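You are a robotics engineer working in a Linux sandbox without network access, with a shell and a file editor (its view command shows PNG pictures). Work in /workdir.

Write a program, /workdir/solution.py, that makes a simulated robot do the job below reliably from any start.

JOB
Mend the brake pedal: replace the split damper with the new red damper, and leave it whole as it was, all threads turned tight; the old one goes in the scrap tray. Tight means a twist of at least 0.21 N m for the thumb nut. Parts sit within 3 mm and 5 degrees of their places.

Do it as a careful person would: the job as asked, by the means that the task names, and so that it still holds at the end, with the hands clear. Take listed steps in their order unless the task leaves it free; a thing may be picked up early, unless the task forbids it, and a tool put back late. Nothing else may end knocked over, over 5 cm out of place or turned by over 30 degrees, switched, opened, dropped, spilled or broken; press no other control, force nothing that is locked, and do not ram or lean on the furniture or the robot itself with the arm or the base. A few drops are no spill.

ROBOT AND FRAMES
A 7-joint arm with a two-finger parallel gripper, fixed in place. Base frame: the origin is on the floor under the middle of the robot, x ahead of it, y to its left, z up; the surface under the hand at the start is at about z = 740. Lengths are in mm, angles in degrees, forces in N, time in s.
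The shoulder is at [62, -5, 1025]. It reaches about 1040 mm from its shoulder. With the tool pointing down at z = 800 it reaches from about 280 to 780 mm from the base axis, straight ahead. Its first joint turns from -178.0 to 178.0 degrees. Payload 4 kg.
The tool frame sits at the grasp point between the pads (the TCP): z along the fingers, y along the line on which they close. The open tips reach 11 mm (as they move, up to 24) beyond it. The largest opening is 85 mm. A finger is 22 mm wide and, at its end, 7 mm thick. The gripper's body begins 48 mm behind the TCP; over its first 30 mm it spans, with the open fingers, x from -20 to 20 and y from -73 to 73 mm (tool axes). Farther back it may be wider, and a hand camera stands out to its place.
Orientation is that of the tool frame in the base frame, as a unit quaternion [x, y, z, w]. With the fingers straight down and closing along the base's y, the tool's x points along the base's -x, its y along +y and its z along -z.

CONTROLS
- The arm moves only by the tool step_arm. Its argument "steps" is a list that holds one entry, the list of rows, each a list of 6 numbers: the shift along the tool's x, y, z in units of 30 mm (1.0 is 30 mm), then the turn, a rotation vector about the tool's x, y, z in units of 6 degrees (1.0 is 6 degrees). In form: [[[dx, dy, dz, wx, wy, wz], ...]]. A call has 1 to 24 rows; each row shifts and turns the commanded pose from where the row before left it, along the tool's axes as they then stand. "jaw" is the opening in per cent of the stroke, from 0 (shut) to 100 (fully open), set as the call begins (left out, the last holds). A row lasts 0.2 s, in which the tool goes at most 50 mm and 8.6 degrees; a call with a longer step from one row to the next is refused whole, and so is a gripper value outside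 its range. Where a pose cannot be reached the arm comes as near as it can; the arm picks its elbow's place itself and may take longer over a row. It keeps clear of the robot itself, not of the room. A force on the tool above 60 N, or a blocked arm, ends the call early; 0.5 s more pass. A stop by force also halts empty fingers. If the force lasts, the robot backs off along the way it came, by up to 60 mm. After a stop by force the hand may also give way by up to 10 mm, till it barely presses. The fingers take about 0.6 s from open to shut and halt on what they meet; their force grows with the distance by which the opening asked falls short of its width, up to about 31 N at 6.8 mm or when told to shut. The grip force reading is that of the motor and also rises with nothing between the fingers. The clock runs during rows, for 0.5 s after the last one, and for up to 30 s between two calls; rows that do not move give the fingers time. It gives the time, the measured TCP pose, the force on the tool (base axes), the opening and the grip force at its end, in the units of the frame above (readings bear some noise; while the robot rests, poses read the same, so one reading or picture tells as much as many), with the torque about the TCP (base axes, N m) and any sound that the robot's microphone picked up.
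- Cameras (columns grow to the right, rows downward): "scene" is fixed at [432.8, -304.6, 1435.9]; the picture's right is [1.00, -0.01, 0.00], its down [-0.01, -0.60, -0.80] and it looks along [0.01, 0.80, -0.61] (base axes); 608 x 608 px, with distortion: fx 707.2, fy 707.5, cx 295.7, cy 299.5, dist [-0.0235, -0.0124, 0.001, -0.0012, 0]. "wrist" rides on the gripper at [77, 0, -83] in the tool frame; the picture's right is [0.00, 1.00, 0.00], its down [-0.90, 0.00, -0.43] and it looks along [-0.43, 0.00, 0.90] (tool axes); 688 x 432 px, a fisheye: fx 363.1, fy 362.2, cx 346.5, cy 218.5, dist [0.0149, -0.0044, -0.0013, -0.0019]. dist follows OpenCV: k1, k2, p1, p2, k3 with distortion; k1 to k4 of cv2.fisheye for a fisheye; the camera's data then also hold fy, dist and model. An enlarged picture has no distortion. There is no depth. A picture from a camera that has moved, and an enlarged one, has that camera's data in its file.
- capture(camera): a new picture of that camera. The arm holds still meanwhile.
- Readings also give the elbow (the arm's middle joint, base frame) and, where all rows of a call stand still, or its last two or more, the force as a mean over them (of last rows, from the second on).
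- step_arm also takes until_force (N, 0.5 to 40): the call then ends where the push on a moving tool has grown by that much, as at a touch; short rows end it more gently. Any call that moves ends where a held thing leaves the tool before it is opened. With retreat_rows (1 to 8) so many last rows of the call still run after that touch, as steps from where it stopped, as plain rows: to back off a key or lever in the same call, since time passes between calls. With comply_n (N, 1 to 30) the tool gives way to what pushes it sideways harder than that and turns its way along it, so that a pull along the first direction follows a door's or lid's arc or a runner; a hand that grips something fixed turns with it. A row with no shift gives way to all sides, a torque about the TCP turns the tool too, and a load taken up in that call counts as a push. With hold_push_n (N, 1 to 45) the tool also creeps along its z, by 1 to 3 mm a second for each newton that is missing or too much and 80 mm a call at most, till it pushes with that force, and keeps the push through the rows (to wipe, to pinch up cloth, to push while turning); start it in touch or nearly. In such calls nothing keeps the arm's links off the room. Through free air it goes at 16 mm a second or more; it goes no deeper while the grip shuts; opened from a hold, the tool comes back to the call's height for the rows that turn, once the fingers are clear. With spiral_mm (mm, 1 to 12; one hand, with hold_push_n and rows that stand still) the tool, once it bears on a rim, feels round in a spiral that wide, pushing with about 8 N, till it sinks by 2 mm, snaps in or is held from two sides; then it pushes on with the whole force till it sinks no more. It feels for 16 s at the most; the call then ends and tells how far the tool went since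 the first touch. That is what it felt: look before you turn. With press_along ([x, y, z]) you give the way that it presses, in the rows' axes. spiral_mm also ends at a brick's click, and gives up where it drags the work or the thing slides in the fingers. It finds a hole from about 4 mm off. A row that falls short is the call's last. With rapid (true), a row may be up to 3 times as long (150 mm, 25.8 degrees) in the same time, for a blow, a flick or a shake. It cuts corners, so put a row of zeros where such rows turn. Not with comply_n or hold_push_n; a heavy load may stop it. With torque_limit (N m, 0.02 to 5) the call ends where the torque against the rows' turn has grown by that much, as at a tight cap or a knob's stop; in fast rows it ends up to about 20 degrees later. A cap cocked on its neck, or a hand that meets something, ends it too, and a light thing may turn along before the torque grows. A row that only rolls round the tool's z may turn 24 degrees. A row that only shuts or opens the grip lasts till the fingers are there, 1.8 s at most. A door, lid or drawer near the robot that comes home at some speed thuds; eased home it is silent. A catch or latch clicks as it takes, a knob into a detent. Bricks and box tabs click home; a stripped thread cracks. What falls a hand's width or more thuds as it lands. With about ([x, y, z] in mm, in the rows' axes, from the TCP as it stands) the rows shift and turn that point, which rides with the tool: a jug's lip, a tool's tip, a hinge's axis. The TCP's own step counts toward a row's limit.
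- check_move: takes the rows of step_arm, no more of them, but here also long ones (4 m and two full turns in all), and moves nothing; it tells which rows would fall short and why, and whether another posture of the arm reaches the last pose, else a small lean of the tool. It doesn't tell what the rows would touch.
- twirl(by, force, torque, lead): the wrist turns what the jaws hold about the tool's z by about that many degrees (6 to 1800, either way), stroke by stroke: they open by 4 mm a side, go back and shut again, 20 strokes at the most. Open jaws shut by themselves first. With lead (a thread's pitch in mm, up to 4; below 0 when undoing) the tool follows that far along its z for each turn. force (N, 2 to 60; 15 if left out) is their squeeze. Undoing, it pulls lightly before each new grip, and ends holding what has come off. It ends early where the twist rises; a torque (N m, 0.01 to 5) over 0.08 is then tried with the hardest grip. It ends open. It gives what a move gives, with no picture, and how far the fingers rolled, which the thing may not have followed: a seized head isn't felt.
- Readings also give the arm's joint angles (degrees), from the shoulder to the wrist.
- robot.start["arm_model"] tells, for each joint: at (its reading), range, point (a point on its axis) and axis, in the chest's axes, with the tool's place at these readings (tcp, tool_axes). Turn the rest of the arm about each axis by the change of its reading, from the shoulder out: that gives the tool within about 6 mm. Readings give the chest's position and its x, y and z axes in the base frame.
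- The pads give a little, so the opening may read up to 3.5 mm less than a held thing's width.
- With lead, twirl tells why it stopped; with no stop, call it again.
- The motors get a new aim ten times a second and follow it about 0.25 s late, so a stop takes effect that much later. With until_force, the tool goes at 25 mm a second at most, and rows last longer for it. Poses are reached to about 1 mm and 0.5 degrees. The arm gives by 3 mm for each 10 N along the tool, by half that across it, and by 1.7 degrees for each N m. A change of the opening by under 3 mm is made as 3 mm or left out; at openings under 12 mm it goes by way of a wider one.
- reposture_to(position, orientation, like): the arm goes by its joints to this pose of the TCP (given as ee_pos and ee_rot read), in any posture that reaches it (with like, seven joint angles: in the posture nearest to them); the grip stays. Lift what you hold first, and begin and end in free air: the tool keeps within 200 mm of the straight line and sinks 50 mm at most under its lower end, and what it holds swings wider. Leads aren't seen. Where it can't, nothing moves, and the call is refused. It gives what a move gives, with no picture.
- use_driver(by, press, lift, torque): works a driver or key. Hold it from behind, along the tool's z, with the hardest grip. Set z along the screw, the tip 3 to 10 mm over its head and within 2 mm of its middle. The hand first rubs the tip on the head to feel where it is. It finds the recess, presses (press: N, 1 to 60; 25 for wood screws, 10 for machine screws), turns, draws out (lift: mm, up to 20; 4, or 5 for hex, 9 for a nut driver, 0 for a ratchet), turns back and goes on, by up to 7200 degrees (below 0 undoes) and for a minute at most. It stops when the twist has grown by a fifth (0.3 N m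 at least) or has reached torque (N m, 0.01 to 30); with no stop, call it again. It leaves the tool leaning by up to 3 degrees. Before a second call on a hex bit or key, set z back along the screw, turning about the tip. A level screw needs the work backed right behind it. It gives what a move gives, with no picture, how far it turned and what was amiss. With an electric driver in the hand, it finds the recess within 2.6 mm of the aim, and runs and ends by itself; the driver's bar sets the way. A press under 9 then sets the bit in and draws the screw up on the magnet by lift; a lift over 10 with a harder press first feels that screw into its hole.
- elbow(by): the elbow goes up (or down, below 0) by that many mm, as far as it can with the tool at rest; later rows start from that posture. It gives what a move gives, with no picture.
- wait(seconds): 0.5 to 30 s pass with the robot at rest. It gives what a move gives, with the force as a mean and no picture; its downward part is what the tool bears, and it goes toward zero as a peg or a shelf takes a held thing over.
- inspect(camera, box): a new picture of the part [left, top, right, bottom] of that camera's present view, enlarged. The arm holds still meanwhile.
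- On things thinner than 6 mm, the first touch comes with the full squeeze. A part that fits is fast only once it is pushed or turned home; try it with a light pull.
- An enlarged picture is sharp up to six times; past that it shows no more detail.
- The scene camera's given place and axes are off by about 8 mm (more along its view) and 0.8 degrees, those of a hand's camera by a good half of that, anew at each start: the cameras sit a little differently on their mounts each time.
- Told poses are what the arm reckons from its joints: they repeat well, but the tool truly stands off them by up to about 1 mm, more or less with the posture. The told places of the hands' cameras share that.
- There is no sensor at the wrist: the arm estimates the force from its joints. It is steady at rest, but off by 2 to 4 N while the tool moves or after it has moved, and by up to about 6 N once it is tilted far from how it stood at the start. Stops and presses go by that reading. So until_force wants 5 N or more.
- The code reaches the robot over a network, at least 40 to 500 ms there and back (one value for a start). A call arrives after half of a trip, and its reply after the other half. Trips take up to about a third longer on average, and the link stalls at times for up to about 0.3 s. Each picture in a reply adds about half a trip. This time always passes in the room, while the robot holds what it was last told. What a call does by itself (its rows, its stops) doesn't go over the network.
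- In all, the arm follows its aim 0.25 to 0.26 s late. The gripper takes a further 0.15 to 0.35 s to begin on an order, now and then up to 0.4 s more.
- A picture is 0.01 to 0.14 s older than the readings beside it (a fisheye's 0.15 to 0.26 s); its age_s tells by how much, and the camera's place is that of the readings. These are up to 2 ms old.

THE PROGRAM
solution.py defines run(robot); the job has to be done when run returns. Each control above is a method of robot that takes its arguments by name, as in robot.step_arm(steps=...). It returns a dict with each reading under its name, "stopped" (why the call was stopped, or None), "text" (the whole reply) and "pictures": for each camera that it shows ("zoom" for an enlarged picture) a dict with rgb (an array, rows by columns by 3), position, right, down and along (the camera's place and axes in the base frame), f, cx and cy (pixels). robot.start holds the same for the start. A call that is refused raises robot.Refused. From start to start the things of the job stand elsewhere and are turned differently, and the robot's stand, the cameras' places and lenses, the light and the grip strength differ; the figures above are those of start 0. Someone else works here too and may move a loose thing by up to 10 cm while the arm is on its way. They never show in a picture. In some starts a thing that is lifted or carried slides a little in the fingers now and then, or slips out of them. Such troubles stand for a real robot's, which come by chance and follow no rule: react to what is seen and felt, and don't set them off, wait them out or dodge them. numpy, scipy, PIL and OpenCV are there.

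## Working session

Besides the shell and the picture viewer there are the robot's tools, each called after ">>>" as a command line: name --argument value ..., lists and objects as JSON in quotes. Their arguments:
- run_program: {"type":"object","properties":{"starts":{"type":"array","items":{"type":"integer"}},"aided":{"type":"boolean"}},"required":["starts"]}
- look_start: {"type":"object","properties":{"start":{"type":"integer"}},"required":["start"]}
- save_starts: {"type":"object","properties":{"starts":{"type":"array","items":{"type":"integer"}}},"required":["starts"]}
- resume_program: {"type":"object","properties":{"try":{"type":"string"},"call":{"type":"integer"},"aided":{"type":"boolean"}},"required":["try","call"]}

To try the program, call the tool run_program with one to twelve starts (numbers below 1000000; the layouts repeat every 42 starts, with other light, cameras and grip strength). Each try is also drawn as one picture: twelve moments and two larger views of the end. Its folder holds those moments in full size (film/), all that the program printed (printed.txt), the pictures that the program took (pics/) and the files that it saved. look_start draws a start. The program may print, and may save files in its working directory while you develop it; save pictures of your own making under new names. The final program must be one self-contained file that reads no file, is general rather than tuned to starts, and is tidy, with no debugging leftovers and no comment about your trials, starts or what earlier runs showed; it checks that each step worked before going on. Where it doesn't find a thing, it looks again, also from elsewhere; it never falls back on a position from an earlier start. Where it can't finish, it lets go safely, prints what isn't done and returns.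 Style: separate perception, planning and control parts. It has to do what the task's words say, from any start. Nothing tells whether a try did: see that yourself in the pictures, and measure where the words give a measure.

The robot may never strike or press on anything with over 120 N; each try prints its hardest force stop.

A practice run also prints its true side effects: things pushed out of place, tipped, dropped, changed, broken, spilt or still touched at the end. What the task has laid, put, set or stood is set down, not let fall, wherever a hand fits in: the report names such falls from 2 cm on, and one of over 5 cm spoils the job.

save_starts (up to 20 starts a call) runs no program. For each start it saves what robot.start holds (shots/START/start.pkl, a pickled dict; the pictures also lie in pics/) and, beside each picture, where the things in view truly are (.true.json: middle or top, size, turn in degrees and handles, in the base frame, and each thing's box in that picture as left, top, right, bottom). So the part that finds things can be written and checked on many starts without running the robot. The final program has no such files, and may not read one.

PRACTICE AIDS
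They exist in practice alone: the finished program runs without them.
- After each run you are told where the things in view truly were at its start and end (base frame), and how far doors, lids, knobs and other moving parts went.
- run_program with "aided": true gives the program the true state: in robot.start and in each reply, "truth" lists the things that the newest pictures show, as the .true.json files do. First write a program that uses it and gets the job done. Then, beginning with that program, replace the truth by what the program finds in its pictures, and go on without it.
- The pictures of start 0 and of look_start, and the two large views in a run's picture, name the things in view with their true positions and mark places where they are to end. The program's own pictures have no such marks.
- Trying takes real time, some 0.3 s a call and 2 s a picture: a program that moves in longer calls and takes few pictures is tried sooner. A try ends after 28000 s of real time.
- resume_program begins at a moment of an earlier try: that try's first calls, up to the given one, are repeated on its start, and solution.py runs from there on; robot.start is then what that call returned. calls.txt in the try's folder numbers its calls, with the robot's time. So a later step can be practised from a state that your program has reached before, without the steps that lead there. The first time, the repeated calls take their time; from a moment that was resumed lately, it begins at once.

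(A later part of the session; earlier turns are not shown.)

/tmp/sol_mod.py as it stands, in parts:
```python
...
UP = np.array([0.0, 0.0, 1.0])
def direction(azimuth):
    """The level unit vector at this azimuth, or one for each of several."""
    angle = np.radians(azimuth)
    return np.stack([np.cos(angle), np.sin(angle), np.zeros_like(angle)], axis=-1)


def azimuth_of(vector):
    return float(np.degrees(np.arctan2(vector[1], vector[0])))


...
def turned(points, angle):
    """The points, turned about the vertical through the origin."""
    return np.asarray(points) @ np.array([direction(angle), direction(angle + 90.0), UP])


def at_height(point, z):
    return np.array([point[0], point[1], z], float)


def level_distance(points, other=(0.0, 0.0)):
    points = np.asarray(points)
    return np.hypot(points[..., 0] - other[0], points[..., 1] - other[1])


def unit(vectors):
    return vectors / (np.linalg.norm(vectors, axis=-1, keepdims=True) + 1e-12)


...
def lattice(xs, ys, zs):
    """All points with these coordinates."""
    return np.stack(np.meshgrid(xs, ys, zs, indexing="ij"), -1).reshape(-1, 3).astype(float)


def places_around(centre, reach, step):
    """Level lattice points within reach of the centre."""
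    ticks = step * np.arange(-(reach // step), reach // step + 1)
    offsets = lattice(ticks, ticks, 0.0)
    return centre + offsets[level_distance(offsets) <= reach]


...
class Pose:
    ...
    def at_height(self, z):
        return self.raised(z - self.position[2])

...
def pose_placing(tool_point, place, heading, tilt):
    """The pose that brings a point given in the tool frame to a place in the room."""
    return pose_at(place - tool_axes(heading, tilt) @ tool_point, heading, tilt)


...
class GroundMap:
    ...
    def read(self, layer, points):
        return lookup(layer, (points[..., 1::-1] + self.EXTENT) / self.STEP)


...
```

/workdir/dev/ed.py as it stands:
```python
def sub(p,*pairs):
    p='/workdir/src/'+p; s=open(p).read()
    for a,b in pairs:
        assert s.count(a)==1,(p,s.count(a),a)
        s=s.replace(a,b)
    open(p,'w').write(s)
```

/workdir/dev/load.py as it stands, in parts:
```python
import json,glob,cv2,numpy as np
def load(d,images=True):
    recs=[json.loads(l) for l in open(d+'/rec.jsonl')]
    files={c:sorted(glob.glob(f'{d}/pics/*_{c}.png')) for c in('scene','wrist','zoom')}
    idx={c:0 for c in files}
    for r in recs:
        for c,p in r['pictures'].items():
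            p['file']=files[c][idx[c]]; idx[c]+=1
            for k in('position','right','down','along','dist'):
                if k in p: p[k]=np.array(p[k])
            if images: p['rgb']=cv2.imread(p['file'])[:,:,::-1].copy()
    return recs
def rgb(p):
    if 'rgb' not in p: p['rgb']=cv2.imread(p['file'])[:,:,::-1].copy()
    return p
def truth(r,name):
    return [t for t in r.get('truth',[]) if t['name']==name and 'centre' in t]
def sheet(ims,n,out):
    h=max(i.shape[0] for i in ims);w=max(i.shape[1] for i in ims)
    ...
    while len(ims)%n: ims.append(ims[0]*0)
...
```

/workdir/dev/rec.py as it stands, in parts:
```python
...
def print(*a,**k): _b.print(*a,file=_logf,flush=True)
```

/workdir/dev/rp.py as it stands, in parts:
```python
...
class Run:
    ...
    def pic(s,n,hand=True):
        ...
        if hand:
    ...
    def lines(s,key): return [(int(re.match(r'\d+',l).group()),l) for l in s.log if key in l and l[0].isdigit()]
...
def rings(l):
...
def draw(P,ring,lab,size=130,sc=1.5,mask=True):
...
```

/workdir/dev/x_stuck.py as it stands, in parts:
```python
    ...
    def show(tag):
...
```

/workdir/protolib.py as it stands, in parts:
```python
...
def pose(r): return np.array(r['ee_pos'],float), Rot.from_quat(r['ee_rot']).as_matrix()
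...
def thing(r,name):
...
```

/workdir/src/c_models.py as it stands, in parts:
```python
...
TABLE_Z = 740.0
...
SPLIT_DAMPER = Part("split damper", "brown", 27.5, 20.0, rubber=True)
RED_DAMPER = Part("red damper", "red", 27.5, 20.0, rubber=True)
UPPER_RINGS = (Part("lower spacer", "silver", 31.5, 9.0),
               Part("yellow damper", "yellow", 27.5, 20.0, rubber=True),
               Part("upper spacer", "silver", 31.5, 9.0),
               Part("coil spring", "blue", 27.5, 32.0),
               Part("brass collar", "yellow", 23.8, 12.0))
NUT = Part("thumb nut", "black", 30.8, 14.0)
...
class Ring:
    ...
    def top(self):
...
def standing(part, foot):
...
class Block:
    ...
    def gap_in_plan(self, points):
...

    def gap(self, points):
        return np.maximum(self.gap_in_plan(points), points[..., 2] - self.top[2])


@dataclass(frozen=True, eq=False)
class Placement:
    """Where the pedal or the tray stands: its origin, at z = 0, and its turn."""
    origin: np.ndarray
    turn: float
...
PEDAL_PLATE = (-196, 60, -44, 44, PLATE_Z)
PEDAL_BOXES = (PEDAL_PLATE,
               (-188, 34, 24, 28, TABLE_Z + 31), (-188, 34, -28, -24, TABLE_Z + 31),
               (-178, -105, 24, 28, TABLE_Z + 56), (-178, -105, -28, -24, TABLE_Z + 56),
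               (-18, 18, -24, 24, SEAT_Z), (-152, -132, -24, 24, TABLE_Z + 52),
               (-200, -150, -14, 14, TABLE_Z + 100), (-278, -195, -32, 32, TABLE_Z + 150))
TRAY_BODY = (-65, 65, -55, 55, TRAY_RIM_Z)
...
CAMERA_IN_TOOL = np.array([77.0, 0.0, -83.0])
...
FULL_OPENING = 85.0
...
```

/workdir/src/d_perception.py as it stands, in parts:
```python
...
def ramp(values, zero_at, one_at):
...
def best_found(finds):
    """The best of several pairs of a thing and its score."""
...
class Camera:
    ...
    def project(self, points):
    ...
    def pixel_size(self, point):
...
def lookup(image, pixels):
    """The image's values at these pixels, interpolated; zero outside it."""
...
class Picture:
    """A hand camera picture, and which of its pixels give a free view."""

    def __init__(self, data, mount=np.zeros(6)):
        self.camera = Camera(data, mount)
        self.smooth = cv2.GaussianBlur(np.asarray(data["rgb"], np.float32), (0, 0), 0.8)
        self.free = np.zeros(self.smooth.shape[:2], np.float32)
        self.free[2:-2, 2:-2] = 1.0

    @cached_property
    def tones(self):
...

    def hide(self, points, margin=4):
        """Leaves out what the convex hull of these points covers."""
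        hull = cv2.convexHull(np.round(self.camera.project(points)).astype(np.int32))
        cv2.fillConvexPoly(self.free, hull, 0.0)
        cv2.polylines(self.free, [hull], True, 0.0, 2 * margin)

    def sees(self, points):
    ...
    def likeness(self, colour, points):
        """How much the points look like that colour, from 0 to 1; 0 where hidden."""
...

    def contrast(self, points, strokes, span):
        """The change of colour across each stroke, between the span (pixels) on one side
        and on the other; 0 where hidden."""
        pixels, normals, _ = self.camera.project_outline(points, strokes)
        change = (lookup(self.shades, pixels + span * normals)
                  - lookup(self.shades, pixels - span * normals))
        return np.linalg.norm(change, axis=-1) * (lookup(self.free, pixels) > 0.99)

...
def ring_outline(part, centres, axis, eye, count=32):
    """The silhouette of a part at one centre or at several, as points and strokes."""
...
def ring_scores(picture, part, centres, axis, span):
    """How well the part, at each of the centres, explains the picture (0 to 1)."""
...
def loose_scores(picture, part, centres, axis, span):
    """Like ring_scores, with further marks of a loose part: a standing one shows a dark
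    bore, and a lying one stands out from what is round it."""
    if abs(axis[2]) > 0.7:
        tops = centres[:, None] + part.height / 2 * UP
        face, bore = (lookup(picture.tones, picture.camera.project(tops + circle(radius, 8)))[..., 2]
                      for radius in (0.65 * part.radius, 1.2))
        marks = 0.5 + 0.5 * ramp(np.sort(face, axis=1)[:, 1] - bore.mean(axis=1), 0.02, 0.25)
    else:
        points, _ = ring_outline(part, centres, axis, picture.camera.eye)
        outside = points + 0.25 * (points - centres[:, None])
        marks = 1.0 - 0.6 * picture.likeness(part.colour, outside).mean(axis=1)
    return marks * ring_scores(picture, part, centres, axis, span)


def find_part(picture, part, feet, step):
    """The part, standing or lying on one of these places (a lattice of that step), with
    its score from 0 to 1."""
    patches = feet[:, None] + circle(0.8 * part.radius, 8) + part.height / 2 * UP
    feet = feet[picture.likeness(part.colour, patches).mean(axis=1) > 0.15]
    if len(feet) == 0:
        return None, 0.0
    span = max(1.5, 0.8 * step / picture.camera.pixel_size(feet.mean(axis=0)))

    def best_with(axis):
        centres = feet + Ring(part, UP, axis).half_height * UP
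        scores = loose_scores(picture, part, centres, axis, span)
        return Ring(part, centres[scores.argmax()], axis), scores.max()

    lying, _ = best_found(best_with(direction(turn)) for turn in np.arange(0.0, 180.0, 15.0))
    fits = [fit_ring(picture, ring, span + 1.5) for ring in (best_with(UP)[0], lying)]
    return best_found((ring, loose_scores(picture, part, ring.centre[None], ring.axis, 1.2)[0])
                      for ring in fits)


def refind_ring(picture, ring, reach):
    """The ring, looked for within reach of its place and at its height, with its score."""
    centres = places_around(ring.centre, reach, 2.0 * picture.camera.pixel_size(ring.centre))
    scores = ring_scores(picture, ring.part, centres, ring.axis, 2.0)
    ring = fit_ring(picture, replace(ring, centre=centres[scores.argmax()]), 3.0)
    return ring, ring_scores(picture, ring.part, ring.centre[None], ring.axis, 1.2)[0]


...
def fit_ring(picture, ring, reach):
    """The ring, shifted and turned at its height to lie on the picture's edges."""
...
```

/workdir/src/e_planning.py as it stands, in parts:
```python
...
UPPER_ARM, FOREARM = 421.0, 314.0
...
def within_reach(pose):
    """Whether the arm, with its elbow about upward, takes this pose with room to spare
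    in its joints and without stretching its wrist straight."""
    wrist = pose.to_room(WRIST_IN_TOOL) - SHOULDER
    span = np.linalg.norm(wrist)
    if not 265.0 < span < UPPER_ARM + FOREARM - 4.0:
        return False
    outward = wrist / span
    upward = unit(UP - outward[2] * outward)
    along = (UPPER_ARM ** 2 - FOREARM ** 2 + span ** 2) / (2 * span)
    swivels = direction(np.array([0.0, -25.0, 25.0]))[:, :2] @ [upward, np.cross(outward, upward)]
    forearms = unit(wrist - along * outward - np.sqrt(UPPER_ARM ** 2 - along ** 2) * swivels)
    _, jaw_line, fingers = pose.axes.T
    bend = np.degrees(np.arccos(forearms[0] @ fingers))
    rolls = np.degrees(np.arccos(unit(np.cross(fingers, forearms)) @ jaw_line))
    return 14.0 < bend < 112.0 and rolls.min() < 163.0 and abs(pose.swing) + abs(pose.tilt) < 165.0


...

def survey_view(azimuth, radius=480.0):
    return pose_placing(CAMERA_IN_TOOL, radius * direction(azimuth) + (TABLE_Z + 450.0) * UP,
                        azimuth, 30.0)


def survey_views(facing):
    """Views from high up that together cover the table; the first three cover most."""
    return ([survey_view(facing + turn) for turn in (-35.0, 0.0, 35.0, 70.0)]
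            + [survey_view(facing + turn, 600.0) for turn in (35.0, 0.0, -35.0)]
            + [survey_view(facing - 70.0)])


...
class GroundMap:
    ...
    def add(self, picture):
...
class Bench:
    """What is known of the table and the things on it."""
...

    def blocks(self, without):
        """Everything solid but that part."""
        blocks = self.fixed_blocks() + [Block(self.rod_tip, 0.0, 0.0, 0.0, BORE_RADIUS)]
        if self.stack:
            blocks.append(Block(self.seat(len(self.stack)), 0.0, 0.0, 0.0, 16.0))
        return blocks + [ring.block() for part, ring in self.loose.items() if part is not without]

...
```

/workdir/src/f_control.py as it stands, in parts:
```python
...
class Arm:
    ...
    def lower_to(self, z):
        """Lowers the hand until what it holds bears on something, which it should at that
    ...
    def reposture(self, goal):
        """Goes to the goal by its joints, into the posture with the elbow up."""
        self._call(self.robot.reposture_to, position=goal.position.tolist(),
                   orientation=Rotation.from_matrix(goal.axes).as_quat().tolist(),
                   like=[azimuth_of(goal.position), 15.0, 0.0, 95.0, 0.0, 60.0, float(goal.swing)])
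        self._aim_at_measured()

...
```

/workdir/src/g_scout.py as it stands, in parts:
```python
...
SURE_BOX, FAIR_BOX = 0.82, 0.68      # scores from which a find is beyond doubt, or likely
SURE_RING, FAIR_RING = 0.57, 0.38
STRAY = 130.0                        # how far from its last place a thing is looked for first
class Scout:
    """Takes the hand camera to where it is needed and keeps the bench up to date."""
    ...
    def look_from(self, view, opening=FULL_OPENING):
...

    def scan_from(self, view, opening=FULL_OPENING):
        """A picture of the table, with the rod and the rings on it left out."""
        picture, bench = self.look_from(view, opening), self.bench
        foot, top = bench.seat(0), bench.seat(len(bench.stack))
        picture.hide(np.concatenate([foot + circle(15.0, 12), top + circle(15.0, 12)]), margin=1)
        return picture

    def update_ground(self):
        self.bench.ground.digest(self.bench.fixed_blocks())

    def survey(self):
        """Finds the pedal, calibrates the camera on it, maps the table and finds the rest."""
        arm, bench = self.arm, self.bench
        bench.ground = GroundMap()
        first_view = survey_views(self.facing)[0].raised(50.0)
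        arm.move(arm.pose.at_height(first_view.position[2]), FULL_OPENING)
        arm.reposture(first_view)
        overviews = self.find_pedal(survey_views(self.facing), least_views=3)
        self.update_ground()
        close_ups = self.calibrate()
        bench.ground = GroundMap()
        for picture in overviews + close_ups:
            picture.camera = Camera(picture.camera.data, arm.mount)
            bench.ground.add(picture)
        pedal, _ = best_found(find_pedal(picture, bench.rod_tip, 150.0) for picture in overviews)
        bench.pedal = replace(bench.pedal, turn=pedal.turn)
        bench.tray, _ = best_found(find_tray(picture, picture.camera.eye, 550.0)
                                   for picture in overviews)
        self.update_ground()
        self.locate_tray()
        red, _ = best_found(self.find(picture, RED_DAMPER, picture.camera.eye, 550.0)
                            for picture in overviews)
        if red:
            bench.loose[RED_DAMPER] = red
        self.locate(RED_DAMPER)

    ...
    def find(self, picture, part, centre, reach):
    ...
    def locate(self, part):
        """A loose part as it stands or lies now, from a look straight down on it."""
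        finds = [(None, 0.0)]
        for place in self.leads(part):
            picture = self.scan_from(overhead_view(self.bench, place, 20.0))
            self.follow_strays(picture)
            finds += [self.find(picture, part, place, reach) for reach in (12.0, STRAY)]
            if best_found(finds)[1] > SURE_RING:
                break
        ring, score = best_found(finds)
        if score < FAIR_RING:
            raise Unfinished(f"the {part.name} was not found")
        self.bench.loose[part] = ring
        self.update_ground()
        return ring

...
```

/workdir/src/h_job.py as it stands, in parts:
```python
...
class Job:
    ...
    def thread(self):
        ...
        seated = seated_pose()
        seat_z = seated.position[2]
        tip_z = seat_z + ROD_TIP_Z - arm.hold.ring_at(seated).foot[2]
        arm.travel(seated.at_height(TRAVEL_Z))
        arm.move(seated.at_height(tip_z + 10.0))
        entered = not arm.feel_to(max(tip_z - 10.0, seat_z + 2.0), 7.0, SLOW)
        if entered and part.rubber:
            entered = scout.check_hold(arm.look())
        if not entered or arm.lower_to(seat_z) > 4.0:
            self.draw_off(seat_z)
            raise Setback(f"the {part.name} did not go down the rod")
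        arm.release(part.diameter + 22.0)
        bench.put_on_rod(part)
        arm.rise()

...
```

```bash
cd /workdir
grep -v "travel\|find_rod_tip\|parking_pose\|is_bare" runs/019_start25/log.txt | sed -n '/> fit red/,/> fit lower/p' | cut -c1-170 | sed 's/| pos.*w /w /; s/ q \[.*//' | head -70
```

```text
174> fit red damper t=582
174 > pick_up red damper t=582
174  > locate red damper t=582
176    find red damper, [349.68, 306.52, 753.75], 12.00 -> (red damper[349.9, 305.4, 753.8] LYING 148, 0.78) 
176    find red damper, [349.68, 306.52, 753.75], 130.00 -> (red damper[349.9, 305.4, 753.8] LYING 148, 0.78) 
176   plan_grip  -> Grip(P[336.2, 313.9, 767.2] sw105 t-40 o50) 
179   refind_ring red damper[349.9, 305.4, 753.8] LYING 148, 6.00 -> (red damper[350.7, 306.4, 753.8] LYING 147, 0.66) 
179   plan_grip  -> Grip(P[337.1, 315.1, 767.2] sw104 t-40 o50) 
181   feel_to 767.17, 7.00, 5.00 -> False w 49.6 gf 0.0 F [0, -2, 1]
183   grip  -> True w 27.7 gf 4.9 F [0, 0, 1]
Trying again: the red damper has to be stood in the open first.
184> park  t=605
186 > set_down P[534.7, 206.5, 766.1] sw66 t50 t=611
189    feel_to 762.11, 6.00, 1.50 -> False w 27.7 gf 5.2 F [-1, 1, 5]
190   lower_to 766.11 -> -1.31 w 27.7 gf 4.6 F [-1, 1, 2]
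193  > locate red damper t=627
195    find red damper, [535.37, 219.91, 750.0], 12.00 -> (red damper[535.3, 219.6, 750.0], 0.79) 
195    find red damper, [535.37, 219.91, 750.0], 130.00 -> (red damper[535.3, 219.6, 750.0], 0.79) 
195> fit red damper t=629
195 > pick_up red damper t=629
195  > locate red damper t=629
197    find red damper, [535.32, 219.64, 750.0], 12.00 -> (red damper[535.2, 219.7, 750.0], 0.79) 
197    find red damper, [535.32, 219.64, 750.0], 130.00 -> (red damper[535.1, 219.7, 750.0], 0.79) 
197   plan_grip  -> Grip(P[534.7, 210.0, 767.8] sw65 t40 o50) 
200   refind_ring red damper[535.2, 219.7, 750.0], 6.00 -> (red damper[535.6, 219.8, 750.0], 0.79) 
200   plan_grip  -> Grip(P[535.2, 210.0, 767.8] sw65 t40 o50) 
202   feel_to 767.77, 7.00, 5.00 -> False w 49.3 gf 0.0 F [1, 0, 3]
210   grip  -> False w 33.9 gf 0.2 F [0, 0, 2]
Trying again: the fingers did not close on the red damper.
211> review  t=656
211 > locate_tray  t=656
213   find_tray  -> (Pl[565.0, 367.2] 135.0, 1.00) 
213 > locate thumb nut t=659
215   find thumb nut, [433.29, 320.38, 747.0], 12.00 -> (thumb nut[433.0, 319.7, 747.0], 0.62) 
215   find thumb nut, [433.29, 320.38, 747.0], 130.00 -> (thumb nut[433.0, 319.7, 747.0], 0.62) 
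215 > locate brass collar t=663
217   find red damper, [535.65, 219.76, 750.0], 130.00 -> (red damper[483.6, 209.9, 750.0], 0.78) 
217   find brass collar, [494.89, 279.87, 746.0], 12.00 -> (brass collar[495.3, 280.3, 746.0], 0.74) 
217   find brass collar, [494.89, 279.87, 746.0], 130.00 -> (brass collar[495.3, 280.3, 746.0], 0.74) 
217 > locate coil spring t=666
219   find coil spring, [354.39, 560.58, 756.0], 12.00 -> (coil spring[356.1, 558.4, 756.0], 0.45) 
219   find coil spring, [354.39, 560.58, 756.0], 130.00 -> (coil spring[356.1, 558.4, 756.0], 0.45) 
221   find coil spring, [507.09, 512.14, 1133.71], 450.00 -> (coil spring[350.8, 560.8, 753.8] LYING 167, 0.34) 
223   find coil spring, [387.22, 648.38, 1133.4], 450.00 -> (coil spring[354.2, 560.6, 756.0], 0.70) 
225   find coil spring, [354.2, 560.65, 756.0], 12.00 -> (coil spring[354.3, 560.8, 756.0], 0.70) 
225   find coil spring, [354.2, 560.65, 756.0], 130.00 -> (coil spring[354.3, 560.8, 756.0], 0.70) 
225 > locate upper spacer t=682
227   find upper spacer, [455.66, 500.67, 744.5], 12.00 -> (upper spacer[455.8, 500.7, 744.5], 0.79) 
227   find upper spacer, [455.66, 500.67, 744.5], 130.00 -> (upper spacer[455.8, 500.7, 744.5], 0.79) 
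227 > locate yellow damper t=686
229   find yellow damper, [435.04, 239.2, 750.0], 12.00 -> (yellow damper[435.1, 239.4, 750.0], 0.84) 
229   find yellow damper, [435.04, 239.2, 750.0], 130.00 -> (yellow damper[435.1, 239.4, 750.0], 0.84) 
229 > locate lower spacer t=691
231   find lower spacer, [273.78, 340.12, 744.5], 12.00 -> (lower spacer[274.1, 340.0, 744.5], 0.86) 
231   find lower spacer, [273.78, 340.12, 744.5], 130.00 -> (lower spacer[274.1, 340.0, 744.5], 0.86) 
231 > locate split damper t=695
233   find split damper, [563.86, 367.83, 754.0], 12.00 -> (split damper[563.7, 367.9, 754.0], 0.57) 
233   find split damper, [563.86, 367.83, 754.0], 130.00 -> (split damper[563.7, 367.9, 754.0], 0.57) 
235   find split damper, [696.27, 314.0, 1133.1], 450.00 -> (split damper[564.3, 368.2, 754.0], 0.55) 
237   find split damper, [564.3, 368.24, 754.0], 12.00 -> (split damper[564.3, 368.6, 754.0], 0.56) 
237   find split damper, [564.3, 368.24, 754.0], 130.00 -> (split damper[564.3, 368.6, 754.0], 0.56) 
239   find split damper, [580.0, 446.1, 1133.88], 450.00 -> (split damper[563.8, 367.5, 754.0], 0.39) 
241   find split damper, [563.77, 367.51, 754.0], 12.00 -> (split damper[564.0, 367.6, 754.0], 0.55) 
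241   find split damper, [563.77, 367.51, 754.0], 130.00 -> (split damper[564.0, 367.6, 754.0], 0.55) 
243   find split damper, [448.82, 316.34, 1133.38], 450.00 -> (split damper[534.5, 441.3, 753.8] LYING 122, 0.07) 
245   find split damper, [563.23, 184.67, 1133.31], 450.00 -> (split damper[563.8, 365.9, 757.8] LYING 163, 0.52) 
247   find split damper, [563.76, 365.9, 757.75], 12.00 -> (split damper[563.7, 367.8, 754.0], 0.57) 
247   find split damper, [563.76, 365.9, 757.75], 130.00 -> (split damper[563.7, 367.8, 754.0], 0.57) 
249   find split damper, [472.87, 72.3, 1200.78], 450.00 -> (split damper[565.3, 369.3, 757.8] LYING 152, 0.47) 
251   find split damper, [565.31, 369.25, 757.75], 12.00 -> (split damper[563.9, 369.3, 754.0], 0.54) 
```

```bash
cd /workdir && grep -v "travel\|parking_pose\|is_bare" runs/019_start25/log.txt | sed -n '/> fit upper/,/> review/p' | cut -c1-170 | sed 's/| pos/|/; s/ q \[.*//' | head -70
```

```text
350> fit upper spacer t=943
350 > pick_up upper spacer t=943
350  > locate upper spacer t=943
352    find upper spacer, [455.8, 500.68, 744.5], 12.00 -> (upper spacer[454.9, 502.2, 744.5], 0.80) 
352    find upper spacer, [455.8, 500.68, 744.5], 130.00 -> (upper spacer[454.9, 502.2, 744.5], 0.80) 
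352   plan_grip  -> Grip(P[458.0, 494.9, 766.1] sw65 t40 o54) 
355   refind_ring upper spacer[454.9, 502.2, 744.5], 6.00 -> (upper spacer[455.4, 501.9, 744.5], 0.50) 
355   plan_grip  -> Grip(P[458.5, 494.6, 766.1] sw65 t40 o54) 
357   feel_to 766.07, 7.00, 5.00 -> False | [459.0, 493.5, 766.3] w 53.2 gf 0.1 F [-1, 0, 1]
359   grip  -> True | [458.9, 493.6, 767.0] w 30.5 gf 29.3 F [-1, 0, 1]
360 > thread  t=964
360  > sight_rod  t=964
363    find_rod_tip  -> [355.2, 420.73, 901.0] 
363     refind_ring upper spacer[371.9, 384.0, 928.8], 6.00 -> (upper spacer[371.7, 384.8, 928.8], 0.25) 
363    find_held  -> (upper spacer[371.7, 384.8, 928.8], 0.71) 
363   check_hold  -> True 
366   feel_to 917.07, 7.00, 1.50 -> False | [358.7, 413.2, 916.7] w 30.5 gf 29.9 F [-1, 0, 2]
367    feel_to 876.07, 8.00, 5.00 -> False | [358.2, 413.6, 876.1] w 30.5 gf 30.0 F [-1, 0, 1]
368    feel_to 857.07, 6.00, 1.50 -> True | [358.6, 413.7, 866.5] w 30.5 gf 29.6 F [-1, 0, 2]
369    feel_to 857.07, 9.00, 1.50 -> True | [358.7, 413.5, 866.5] w 30.5 gf 29.7 F [-1, 0, 2]
369   lower_to 861.07 -> 5.43 | [358.7, 413.5, 866.5] w 30.5 gf 29.7 F [-1, 0, 2]
370   feel_to 950.00, 9.00, 5.00 -> False | [358.4, 413.9, 950.4] w 30.5 gf 29.9 F [-1, -1, 0]
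Trying again: the upper spacer did not go down the rod.
371> park  t=992
373 > set_down P[358.9, 292.8, 766.1] sw75 t40 t=994
Trying again: the upper spacer slipped out of the fingers.
378> review  t=1004
456> fit upper spacer t=1198
456 > pick_up upper spacer t=1198
456  > locate upper spacer t=1198
459    find upper spacer, [659.04, 596.77, 755.75], 12.00 -> (upper spacer[659.2, 597.5, 755.8] LYING 45, 0.49) 
459    find upper spacer, [659.04, 596.77, 755.75], 130.00 -> (upper spacer[659.2, 597.4, 755.8] LYING 45, 0.49) 
461    find upper spacer, [381.69, 286.82, 1200.37], 450.00 -> (upper spacer[123.7, 590.4, 744.5], 0.61) 
463    find upper spacer, [123.66, 590.45, 744.5], 12.00 -> (None, 0.00) 
463    find upper spacer, [123.66, 590.45, 744.5], 130.00 -> (upper spacer[113.2, 489.9, 744.5], 0.29) 
465    find upper spacer, [321.71, 353.41, 1200.27], 450.00 -> (upper spacer[137.5, 574.6, 744.5], 0.56) 
467    find upper spacer, [137.55, 574.62, 744.5], 12.00 -> (upper spacer[126.7, 574.9, 755.8] LYING 168, 0.04) 
467    find upper spacer, [137.55, 574.62, 744.5], 130.00 -> (upper spacer[124.2, 485.4, 744.5], 0.37) 
469    find upper spacer, [550.79, 547.77, 1133.99], 450.00 -> (upper spacer[632.6, 621.5, 755.8] LYING 46, 0.53) 
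471    find upper spacer, [632.58, 621.49, 755.75], 12.00 -> (upper spacer[631.0, 625.3, 755.8] LYING 49, 0.42) 
471    find upper spacer, [632.58, 621.49, 755.75], 130.00 -> (upper spacer[563.7, 701.5, 744.5], 0.48) 
473    find upper spacer, [668.84, 414.32, 1133.4], 450.00 -> (upper spacer[439.9, 800.9, 755.8] LYING 50, 0.46) 
475    find upper spacer, [439.89, 800.93, 755.75], 12.00 -> (None, 0.00) 
475    find upper spacer, [439.89, 800.93, 755.75], 130.00 -> (None, 0.00) 
477    find upper spacer, [472.85, 72.27, 1200.38], 450.00 -> (upper spacer[476.3, 58.4, 755.8] LYING 46, 0.25) 
479    find upper spacer, [345.16, 330.46, 1200.77], 450.00 -> (upper spacer[132.7, 579.8, 744.5], 0.59) 
481    find upper spacer, [132.7, 579.79, 744.5], 12.00 -> (upper spacer[127.3, 579.0, 744.5], 0.00) 
481    find upper spacer, [132.7, 579.79, 744.5], 130.00 -> (upper spacer[125.8, 484.3, 744.5], 0.35) 
483    find upper spacer, [92.59, 468.75, 1200.68], 450.00 -> (upper spacer[188.0, 547.4, 744.5], 0.49) 
485    find upper spacer, [188.0, 547.43, 744.5], 12.00 -> (upper spacer[175.8, 547.0, 744.5], 0.07) 
485    find upper spacer, [188.0, 547.43, 744.5], 130.00 -> (upper spacer[141.8, 485.1, 744.5], 0.42) 
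487    find upper spacer, [-192.87, 437.57, 1200.38], 450.00 -> (upper spacer[231.6, 581.7, 744.5], 0.49) 
489    find upper spacer, [231.62, 581.73, 744.5], 12.00 -> (None, 0.00) 
489    find upper spacer, [231.62, 581.73, 744.5], 130.00 -> (upper spacer[250.7, 493.9, 764.8] LYING 122, 0.17) 
491    find upper spacer, [116.08, 586.26, 1200.58], 450.00 -> (upper spacer[426.3, 813.7, 755.8] LYING 39, 0.41) 
493    find upper spacer, [426.3, 813.7, 755.75], 12.00 -> (None, 0.00) 
493    find upper spacer, [426.3, 813.7, 755.75], 130.00 -> (None, 0.00) 
495    find upper spacer, [431.63, 413.4, 1199.98], 450.00 -> (upper spacer[517.6, 446.4, 755.8] LYING 124, 0.42) 
497    find upper spacer, [517.59, 446.42, 755.75], 12.00 -> (upper spacer[514.6, 444.2, 755.8] LYING 121, 0.35) 
497    find upper spacer, [517.59, 446.42, 755.75], 130.00 -> (upper spacer[514.6, 444.2, 755.8] LYING 121, 0.35) 
499    find upper spacer, [590.73, 90.41, 1200.68], 450.00 -> (upper spacer[842.8, 232.6, 755.8] LYING 137, 0.25) 
501    find upper spacer, [427.95, -211.44, 1200.57], 450.00 -> (upper spacer[640.5, 14.6, 755.8] LYING 134, 0.34) 
501   plan_grip  -> None 
Trying again: there is no way to the upper spacer.
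501> fit upper spacer t=1324
501 > pick_up upper spacer t=1324
501  > locate upper spacer t=1324
504    find upper spacer, [659.22, 597.45, 755.75], 12.00 -> (upper spacer[659.3, 598.0, 755.8] LYING 45, 0.50) 
504    find upper spacer, [659.22, 597.45, 755.75], 130.00 -> (upper spacer[659.3, 598.0, 755.8] LYING 45, 0.49) 
506    find upper spacer, [382.24, 287.98, 1200.28], 450.00 -> (upper spacer[123.2, 590.4, 744.5], 0.60) 
```

```bash
cd /workdir && python dev/show.py 019_start25 370 378; cat > /tmp/v.py <<'EOF'
import sys; sys.path.insert(0,'dev')
from rp import *; from sol_mod import *
R=Run('019_start25'); ims=[]
L=dict((n,l) for n,l in R.lines(' find')+R.lines('refind'))
for n in (352,355,363,219,233,459,461,473,495,497):
    l=[l for k,l in R.lines('find') if k==n and 'tip' not in l][0]
    ring=rings(l.split('->')[1])[0]
    ims.append(draw(R.pic(n),ring,'%d %s'%(n,l[-7:]),size=110,sc=2.6,mask=False))
sheet(ims,5,'view/a.png')
for r in R.R[340:400]:
    for t in r.get('truth',[]):
        if t['name'] in('spacer','yellow damper') and r['call']=='capture' and r['n']<382: print(r['n'],t['name'],t['centre'],t['tilt'],end=' | ')
EOF
python /tmp/v.py
```

```text
370 elbow 300.0 [358.3, 414.1, 950.9] w 30.5 gf 29.8 F [-1, 1, 1] q [18, 31, -20, 100, -39, 50, 106]  
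371 step_a 10 [399.8, 204.2, 950.0] w 30.5 gf 29.8 F [0, 0, 1] q [-8, 28, -15, 105, -33, 66, 127]  
372 capture
373 step_a 6 [358.7, 292.8, 949.9] w 30.5 gf 29.5 F [0, -1, 2] q [3, 26, -18, 110, -39, 57, 120]  
374 step_a 8 [358.8, 292.8, 819.0] w 0.0 gf 23.8 F [-1, 0, 2] q [2, 43, -21, 115, -45, 38, 136] stopped in row 6: the held thing left the tool; the commanded pose is  
375 step_a 1 44.9 [358.8, 292.7, 819.1] w 38.1 gf 0.1 F [-1, 0, 1] q [2, 43, -20, 115, -45, 38, 136]  
376 step_a 1 [358.8, 292.7, 819.1] w 38.1 gf 0.1 F [-1, 0, 1] q [2, 43, -20, 115, -45, 38, 136]  
377 step_a 7 [358.5, 293.0, 950.2] w 38.1 gf 0.1 F [-1, 0, 1] q [2, 26, -20, 110, -39, 56, 120]  
378 step_a 12 99.6 [586.9, 212.9, 1050.4] w 85.1 gf 0.1 F [-1, 1, 1] q [-4, 37, -10, 67, -34, 81, 100]  
340 spacer [354.0, 421.0, 810.0] 0 | 340 yellow damper [355.0, 420.0, 901.0] 0 | 340 spacer [455.0, 501.0, 744.0] 0 | 348 spacer [354.0, 421.0, 810.0] 0 | 348 yellow damper [355.0, 420.0, 825.0] 0 | 348 spacer [455.0, 501.0, 744.0] 0 | 351 spacer [354.0, 421.0, 810.0] 0 | 351 yellow damper [355.0, 420.0, 825.0] 0 | 351 spacer [455.0, 501.0, 744.0] 0 | 354 spacer [354.0, 421.0, 810.0] 0 | 354 yellow damper [355.0, 420.0, 825.0] 0 | 354 spacer [455.0, 501.0, 744.0] 0 | 361 spacer [354.0, 421.0, 810.0] 0 | 361 yellow damper [355.0, 420.0, 825.0] 0 | 361 spacer [371.0, 384.0, 928.0] 0 | 372 spacer [354.0, 421.0, 810.0] 0 | 372 yellow damper [355.0, 421.0, 825.0] 0 | 372 spacer [396.0, 212.0, 924.0] 0 | 379 spacer [354.0, 421.0, 810.0] 0 | 379 yellow damper [355.0, 421.0, 825.0] 0 | 379 spacer [520.0, 446.0, 755.0] 90 | 381 spacer [354.0, 421.0, 810.0] 0 | 381 yellow damper [355.0, 421.0, 825.0] 0 | 381 spacer [520.0, 446.0, 755.0] 90 | 
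```

View /workdir/view/a.png

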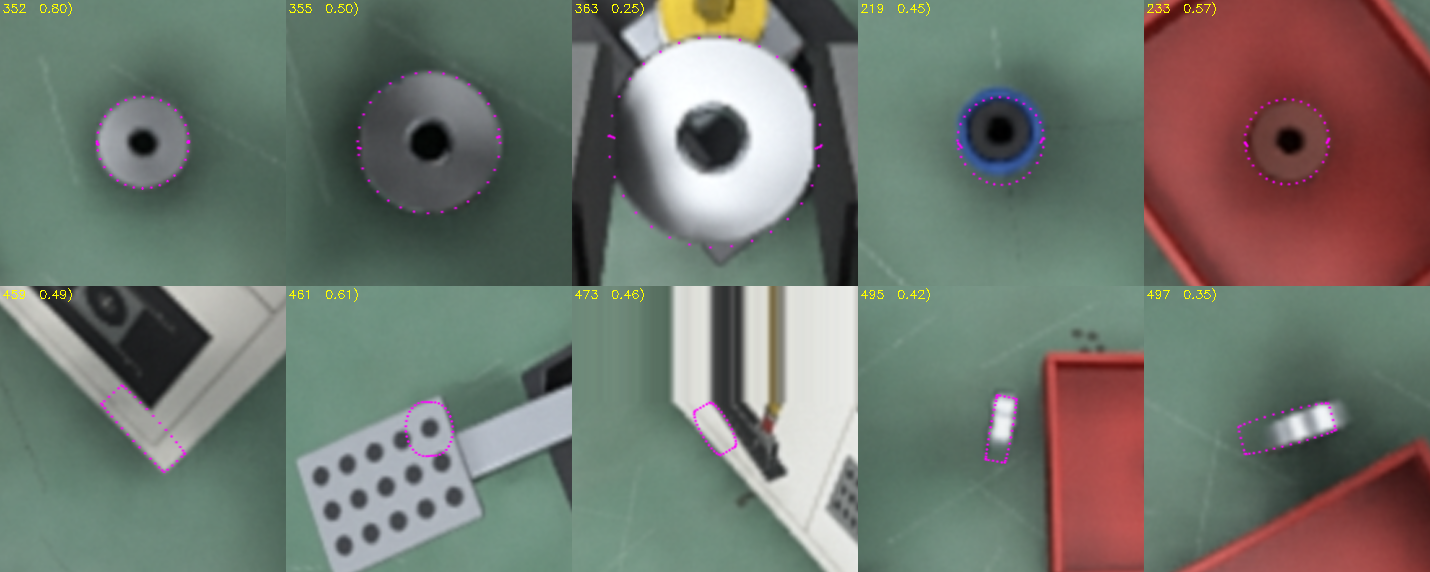

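```bash
cd /workdir
python - <<'EOF'
import json,glob,pickle,numpy as np
rows=[]
for s in range(42):
    st=pickle.load(open(f'shots/{s}/start.pkl','rb')); c=st['pictures']['scene']; e,a=np.array(c['position']),np.array(c['along']); p=e+a*(740-e[2])/a[2]; f=np.degrees(np.arctan2(p[1],p[0]))
    T=[]
    for fn in glob.glob(f'shots/{s}/**/*.true.json',recursive=True):
        j=json.load(open(fn)); T+= j if isinstance(j,list) else j.get('things',[])
    d={}
    for t in T:
        if 'centre' in t: d[t['name']]=t['centre']
    rows.append([f]+[np.degrees(np.arctan2(d[k][1],d[k][0]))-f if k in d else np.nan for k in('brake pedal','thumb nut','scrap tray','red damper','leaflet')]+[np.hypot(*d[k][:2]) if k in d else np.nan for k in('brake pedal','thumb nut','scrap tray','red damper')])
r=np.array(rows); np.set_printoptions(precision=0,suppress=True); print(np.nanmin(r,0)); print(np.nanmax(r,0))
EOF
```

```text
[-14. -29. -40. -42. -52. -15. 383. 368. 386. 287.]
[ 86.  41.  32.  24.  22.  23. 792. 718. 724. 646.]
```

```bash
cd /workdir && python - <<'EOF'
import sys; sys.path.insert(0,'dev')
from ed import sub
sub('c_models.py',('''    def gap(self, points):
        return np.maximum(self.gap_in_plan(points), points[..., 2] - self.top[2])
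''','''    def gap(self, points):
        return np.maximum(self.gap_in_plan(points), points[..., 2] - self.top[2])

    def corners(self):
        length, width = self.half_length + self.rounding, self.half_width + self.rounding
        return self.top + turned(lattice((-length, length), (-width, width),
                                         (TABLE_Z - self.top[2], 0.0)), self.turn)
'''),('''PEDAL_BOXES = (PEDAL_PLATE,''','''PEDAL_LEVER = ((-200, -150, -14, 14, TABLE_Z + 100), (-278, -195, -32, 32, TABLE_Z + 150))
PEDAL_BOXES = (PEDAL_PLATE, *PEDAL_LEVER,'''),(''', (-152, -132, -24, 24, TABLE_Z + 52),
               (-200, -150, -14, 14, TABLE_Z + 100), (-278, -195, -32, 32, TABLE_Z + 150))''',''', (-152, -132, -24, 24, TABLE_Z + 52))'''))
sub('d_perception.py',('''    """A hand camera picture, and which of its pixels give a free view."""''','''    """A hand camera picture, with masks of the pixels that give a free view and of those
    that show known things."""'''),
('''        self.free[2:-2, 2:-2] = 1.0
''','''        self.free[2:-2, 2:-2] = 1.0
        self.known = np.zeros_like(self.free)
'''),
('''    def hide(self, points, margin=4):
        """Leaves out what the convex hull of these points covers."""
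        hull = cv2.convexHull(np.round(self.camera.project(points)).astype(np.int32))
        cv2.fillConvexPoly(self.free, hull, 0.0)
        cv2.polylines(self.free, [hull], True, 0.0, 2 * margin)
''','''    def _paint(self, mask, value, points, margin):
        hull = cv2.convexHull(np.round(self.camera.project(points)).astype(np.int32))
        cv2.fillConvexPoly(mask, hull, value)
        cv2.polylines(mask, [hull], True, value, 2 * margin)

    def hide(self, points, margin=4):
        """Leaves out what the convex hull of these points covers."""
        self._paint(self.free, 0.0, points, margin)

    def mark_known(self, points):
        self._paint(self.known, 1.0, points, 4)
'''),
('''    def contrast(self, points, strokes, span):''','''    def strangeness(self, points):
        """How much the points show something that is neither table nor a known thing."""
        pixels = self.camera.project(points)
        return ((lookup(self.free, pixels) - self.likeness("table", points))
                * (1.0 - lookup(self.known, pixels)))

    def contrast(self, points, strokes, span):'''),
('''    """Like ring_scores, with further marks of a loose part: a standing one shows a dark
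    bore, and a lying one stands out from what is round it."""
    if abs(axis[2]) > 0.7:
''','''    """Like ring_scores, with further marks of a loose part: it is no piece of a larger
    thing, a standing one shows a dark bore, and a lying one stands out by its colour."""
    points, _ = ring_outline(part, centres, axis, picture.camera.eye)
    outside = points + 6.0 * unit(points - centres[:, None])
    alone = ramp(picture.strangeness(outside).mean(axis=1), 0.5, 0.25)
    if abs(axis[2]) > 0.7:
'''),
('''        points, _ = ring_outline(part, centres, axis, picture.camera.eye)
        outside = points + 0.25 * (points - centres[:, None])
        marks = 1.0 - 0.6 * picture.likeness(part.colour, outside).mean(axis=1)
    return marks * ring_scores''','''        marks = 1.0 - 0.6 * picture.likeness(part.colour, outside).mean(axis=1)
    return alone * marks * ring_scores'''),
('''    lying, _ = best_found(best_with(direction(turn)) for turn in np.arange(0.0, 180.0, 15.0))
    fits = [fit_ring(picture, ring, span + 1.5) for ring in (best_with(UP)[0], lying)]
''','''    lying, _ = best_found(best_with(direction(turn)) for turn in np.arange(0.0, 180.0, 15.0))
    fits = [refind_ring(picture, ring, 1.5 * step)[0] for ring in (best_with(UP)[0], lying)]
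'''),
('''    centres = places_around(ring.centre, reach, 2.0 * picture.camera.pixel_size(ring.centre))
    scores = ring_scores(picture, ring.part, centres, ring.axis, 2.0)
    ring = fit_ring(picture, replace(ring, centre=centres[scores.argmax()]), 3.0)
    return ring, ring_scores(picture, ring.part, ring.centre[None], ring.axis, 1.2)[0]
''','''    centres = places_around(ring.centre, reach, 1.5 * picture.camera.pixel_size(ring.centre))
    scores = ring_scores(picture, ring.part, centres, ring.axis, 1.5)
    fits = [fit_ring(picture, replace(ring, centre=centre), 3.0)
            for centre in centres[np.argsort(scores)[-3:]]]
    return best_found((fit, ring_scores(picture, fit.part, fit.centre[None], fit.axis, 1.2)[0])
                      for fit in fits)
'''))
sub('e_planning.py',('''    """Whether the arm, with its elbow about upward, takes this pose with room to spare
    in its joints and without stretching its wrist straight."""''','''    """Whether the arm, with its elbow about upward, takes this pose with room to spare in
    its joints, its upper arm leaning forward and its wrist not stretched straight."""'''),
('''    forearms = unit(wrist - along * outward - np.sqrt(UPPER_ARM ** 2 - along ** 2) * swivels)
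''','''    elbows = along * outward + np.sqrt(UPPER_ARM ** 2 - along ** 2) * swivels
    forearms = unit(wrist - elbows)
'''),
('''    return 14.0 < bend < 112.0 and rolls.min() < 163.0 and abs(pose.swing) + abs(pose.tilt) < 165.0
''','''    return (elbows[0] @ direction(azimuth_of(wrist)) > 50.0 and 14.0 < bend < 112.0
            and rolls.min() < 163.0 and abs(pose.swing) + abs(pose.tilt) < 165.0)
'''),
('''def survey_view(azimuth, radius=480.0):
    return pose_placing(CAMERA_IN_TOOL, radius * direction(azimuth) + (TABLE_Z + 450.0) * UP,
                        azimuth, 30.0)
''','''def survey_view(azimuth):
    """A view straight down from high up, with the picture's long side across the table."""
    return pose_placing(CAMERA_IN_TOOL, 500.0 * direction(azimuth) + (TABLE_Z + 450.0) * UP,
                        azimuth + 80.0, 25.0)
'''),
('''    """Views from high up that together cover the table; the first three cover most."""
    return ([survey_view(facing + turn) for turn in (-35.0, 0.0, 35.0, 70.0)]
            + [survey_view(facing + turn, 600.0) for turn in (35.0, 0.0, -35.0)]
            + [survey_view(facing - 70.0)])
''','''    """Views that together cover the table; the first four cover most."""
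    return [survey_view(facing + turn) for turn in (-40, -15, 10, 35, 60, 22, -3, -28, -65)]
'''))
sub('f_control.py',('''15.0, 0.0, 95.0, 0.0, 60.0, float(goal.swing)]''','''25.0, 0.0, 65.0, -20.0, 90.0, float(goal.swing)]'''))
sub('g_scout.py',('''        """A picture of the table, with the rod and the rings on it left out."""''','''        """A picture of the table, with the pedal's lever and stack left out."""'''),
('''margin=1)
        return picture
''','''margin=1)
        for box in PEDAL_LEVER:
            picture.hide(bench.pedal.block(*box).corners())
        for block in bench.blocks():
            picture.mark_known(block.corners())
        return picture
'''),
('least_views=3','least_views=4'),
('''        red, _ = best_found(self.find(picture, RED_DAMPER, picture.camera.eye, 550.0)
                            for picture in overviews)
''','''        red, _ = best_found(self.find(self.masked(picture), RED_DAMPER, picture.camera.eye, 550.0)
                            for picture in overviews)
'''),
('''            finds += [self.find(picture, part, place, reach) for reach in (12.0, STRAY)]
            if best_found(finds)[1] > SURE_RING:
                break
''','''            finds += [self.find(picture, part, place, reach) for reach in (12.0, STRAY)]
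            ring, score = best_found(finds)
            if score > SURE_RING or (score > FAIR_RING
                                     and level_distance(ring.centre, place) < 12.0):
                break
'''),
('SURE_RING, FAIR_RING = 0.57, 0.38','SURE_RING, FAIR_RING = 0.57, 0.3'))
sub('g_scout.py',('''    def scan_from(self, view, opening=FULL_OPENING):
        """A picture of the table, with the pedal's lever and stack left out."""
        picture, bench = self.look_from(view, opening), self.bench
''','''    def scan_from(self, view, opening=FULL_OPENING):
        return self.masked(self.look_from(view, opening))

    def masked(self, picture):
        """The picture, with the pedal's lever and stack left out and known things marked."""
        bench = self.bench
'''))
sub('e_planning.py',('''    def blocks(self, without):
        """Everything solid but that part."""''','''    def blocks(self, without=None):
        """Everything solid, but for that part."""'''))
sub('h_job.py',('''        if not entered or arm.lower_to(seat_z) > 4.0:
''','''        if not entered or arm.lower_to(seat_z) > (4.0 if part is NUT else 12.0):
'''))
EOF
grep -n "FAIR_RING" src/*.py; cat > /tmp/t_find.py <<'EOF'
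import sys; sys.path.insert(0,'dev')
from rp import *; from sol_mod import *
R=Run('019_start25'); b=Bench(); b.pedal=Placement(np.array([355.,421,0]),-26); b.tray=Placement(np.array([566.,368,0]),-45)
b.stack=[RED_DAMPER,*UPPER_RINGS[:2]]
for p,c in ((UPPER_RINGS[3],(354,561)),(UPPER_RINGS[4],(496,281)),(NUT,(434,321))): b.loose[p]=standing(p,at_height(c,740))
b.loose[SPLIT_DAMPER]=standing(SPLIT_DAMPER,np.array([565,369,744.]))
sc=Scout(None,b,R.R[0]['pictures']['scene'])
caps=[r['n']+1 for r in R.R if r['call']=='capture']
for n in caps[:12]+[k for k in caps if 455<k<502]: b.ground.add(R.pic(n))
sc.update_ground()
for n in [k for k in caps if 455<k<502]:
    P=sc.masked(R.pic(n)); out=[]
    for part in (UPPER_RINGS[2],NUT,UPPER_RINGS[3]):
        t=time.time(); ring,s=sc.find(P,part,P.camera.eye,450)
        out.append('%s %.2f'%(ring and (np.round(ring.centre).astype(int).tolist(),'U' if ring.upright else 'L'),s))
    print(n,*out,sep=' | ')
P=sc.masked(R.pic(219)); print(sc.find(P,UPPER_RINGS[3],np.array([354.39,560.58,756]),12))
EOF
time python /tmp/t_find.py
```

```text
src/g_scout.py:6:SURE_RING, FAIR_RING = 0.57, 0.3
src/g_scout.py:128:        return level_distance(seen.centre, expected.centre) if score > FAIR_RING else np.inf
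src/g_scout.py:208:            if score > SURE_RING or (score > FAIR_RING
src/g_scout.py:212:        if score < FAIR_RING:
src/g_scout.py:230:            if score > FAIR_RING:
src/h_job.py:181:            if score < FAIR_RING:
456 | ([629, 13, 744], 'U') 0.00 | ([573, -26, 747], 'U') 0.00 | None 0.00
459 | ([675, 597, 756], 'L') 0.18 | ([280, 441, 764], 'L') 0.28 | ([353, 561, 756], 'U') 0.61
461 | ([518, 449, 756], 'L') 0.40 | ([433, 324, 747], 'U') 0.73 | ([353, 563, 756], 'U') 0.62
463 | ([369, 876, 756], 'L') 0.17 | ([199, 548, 755], 'L') 0.09 | None 0.00
465 | ([517, 447, 756], 'L') 0.42 | ([433, 324, 747], 'U') 0.73 | ([353, 566, 756], 'U') 0.71
467 | ([367, 859, 744], 'U') 0.04 | ([208, 543, 764], 'L') 0.17 | None 0.00
469 | ([248, 351, 756], 'L') 0.33 | ([301, 426, 764], 'L') 0.34 | ([353, 561, 756], 'U') 0.68
471 | ([482, 751, 744], 'U') 0.02 | ([1004, 534, 755], 'L') 0.07 | ([532, 880, 756], 'U') 0.00
473 | ([527, 451, 756], 'L') 0.25 | ([397, 377, 764], 'L') 0.38 | ([354, 561, 756], 'U') 0.65
475 | ([531, 447, 756], 'L') 0.36 | ([430, 325, 755], 'L') 0.75 | ([353, 565, 756], 'U') 0.71
477 | ([521, 447, 756], 'L') 0.22 | ([436, 321, 755], 'L') 0.69 | None 0.00
479 | ([518, 448, 756], 'L') 0.42 | ([433, 325, 747], 'U') 0.67 | ([353, 566, 756], 'U') 0.69
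481 | ([370, 876, 756], 'L') 0.12 | ([206, 544, 764], 'L') 0.14 | None 0.00
483 | ([480, 402, 756], 'L') 0.33 | ([424, 327, 755], 'L') 0.57 | ([352, 565, 756], 'U') 0.69
485 | ([247, 488, 765], 'L') 0.21 | ([253, 511, 764], 'L') 0.34 | None 0.00
487 | None 0.00 | ([265, 464, 764], 'L') 0.04 | None 0.00
489 | ([239, 487, 765], 'L') 0.36 | ([247, 510, 756], 'U') 0.36 | ([349, 556, 754], 'L') 0.00
491 | ([516, 447, 756], 'L') 0.30 | ([392, 439, 764], 'L') 0.40 | ([352, 565, 756], 'U') 0.72
493 | ([517, 447, 756], 'L') 0.40 | ([430, 325, 755], 'L') 0.75 | ([353, 565, 756], 'U') 0.71
495 | ([517, 446, 756], 'L') 0.44 | ([434, 324, 747], 'U') 0.72 | ([353, 565, 756], 'U') 0.71
497 | ([518, 446, 756], 'L') 0.43 | ([254, 514, 764], 'L') 0.36 | ([353, 562, 756], 'U') 0.69
499 | ([518, 447, 756], 'L') 0.25 | ([417, 426, 764], 'L') 0.21 | None 0.00
501 | ([638, 23, 744], 'U') 0.00 | ([569, -28, 755], 'L') 0.01 | None 0.00
(Ring(part=Part(name='coil spring', colour='blue', diameter=27.5, height=32.0, rubber=False), centre=array([354.34, 560.78, 756.  ]), axis=array([0., 0., 1.])), np.float64(0.7125278640311531))
real	1m6.436s
user	1m7.681s
sys	0m3.347s
```

```bash
cd /workdir && cat > /tmp/v.py <<'EOF'
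exec(open('/tmp/t_find.py').read().split("for n in [k for k in caps if 455<k<502]:\n    P=")[0])
ims=[]
for n,part in ((469,UPPER_RINGS[2]),(483,UPPER_RINGS[2]),(489,UPPER_RINGS[2]),(473,UPPER_RINGS[2]),(459,UPPER_RINGS[2]),(491,NUT),(473,NUT),(489,NUT),(475,NUT),(499,NUT)):
    P=sc.masked(R.pic(n)); ring,s=sc.find(P,part,P.camera.eye,450)
    ims.append(draw(P,ring,'%d %.2f'%(n,s),size=90,sc=3,mask=False))
sheet(ims,5,'view/a.png')
EOF
python /tmp/v.py
```

```text
(no output)
```

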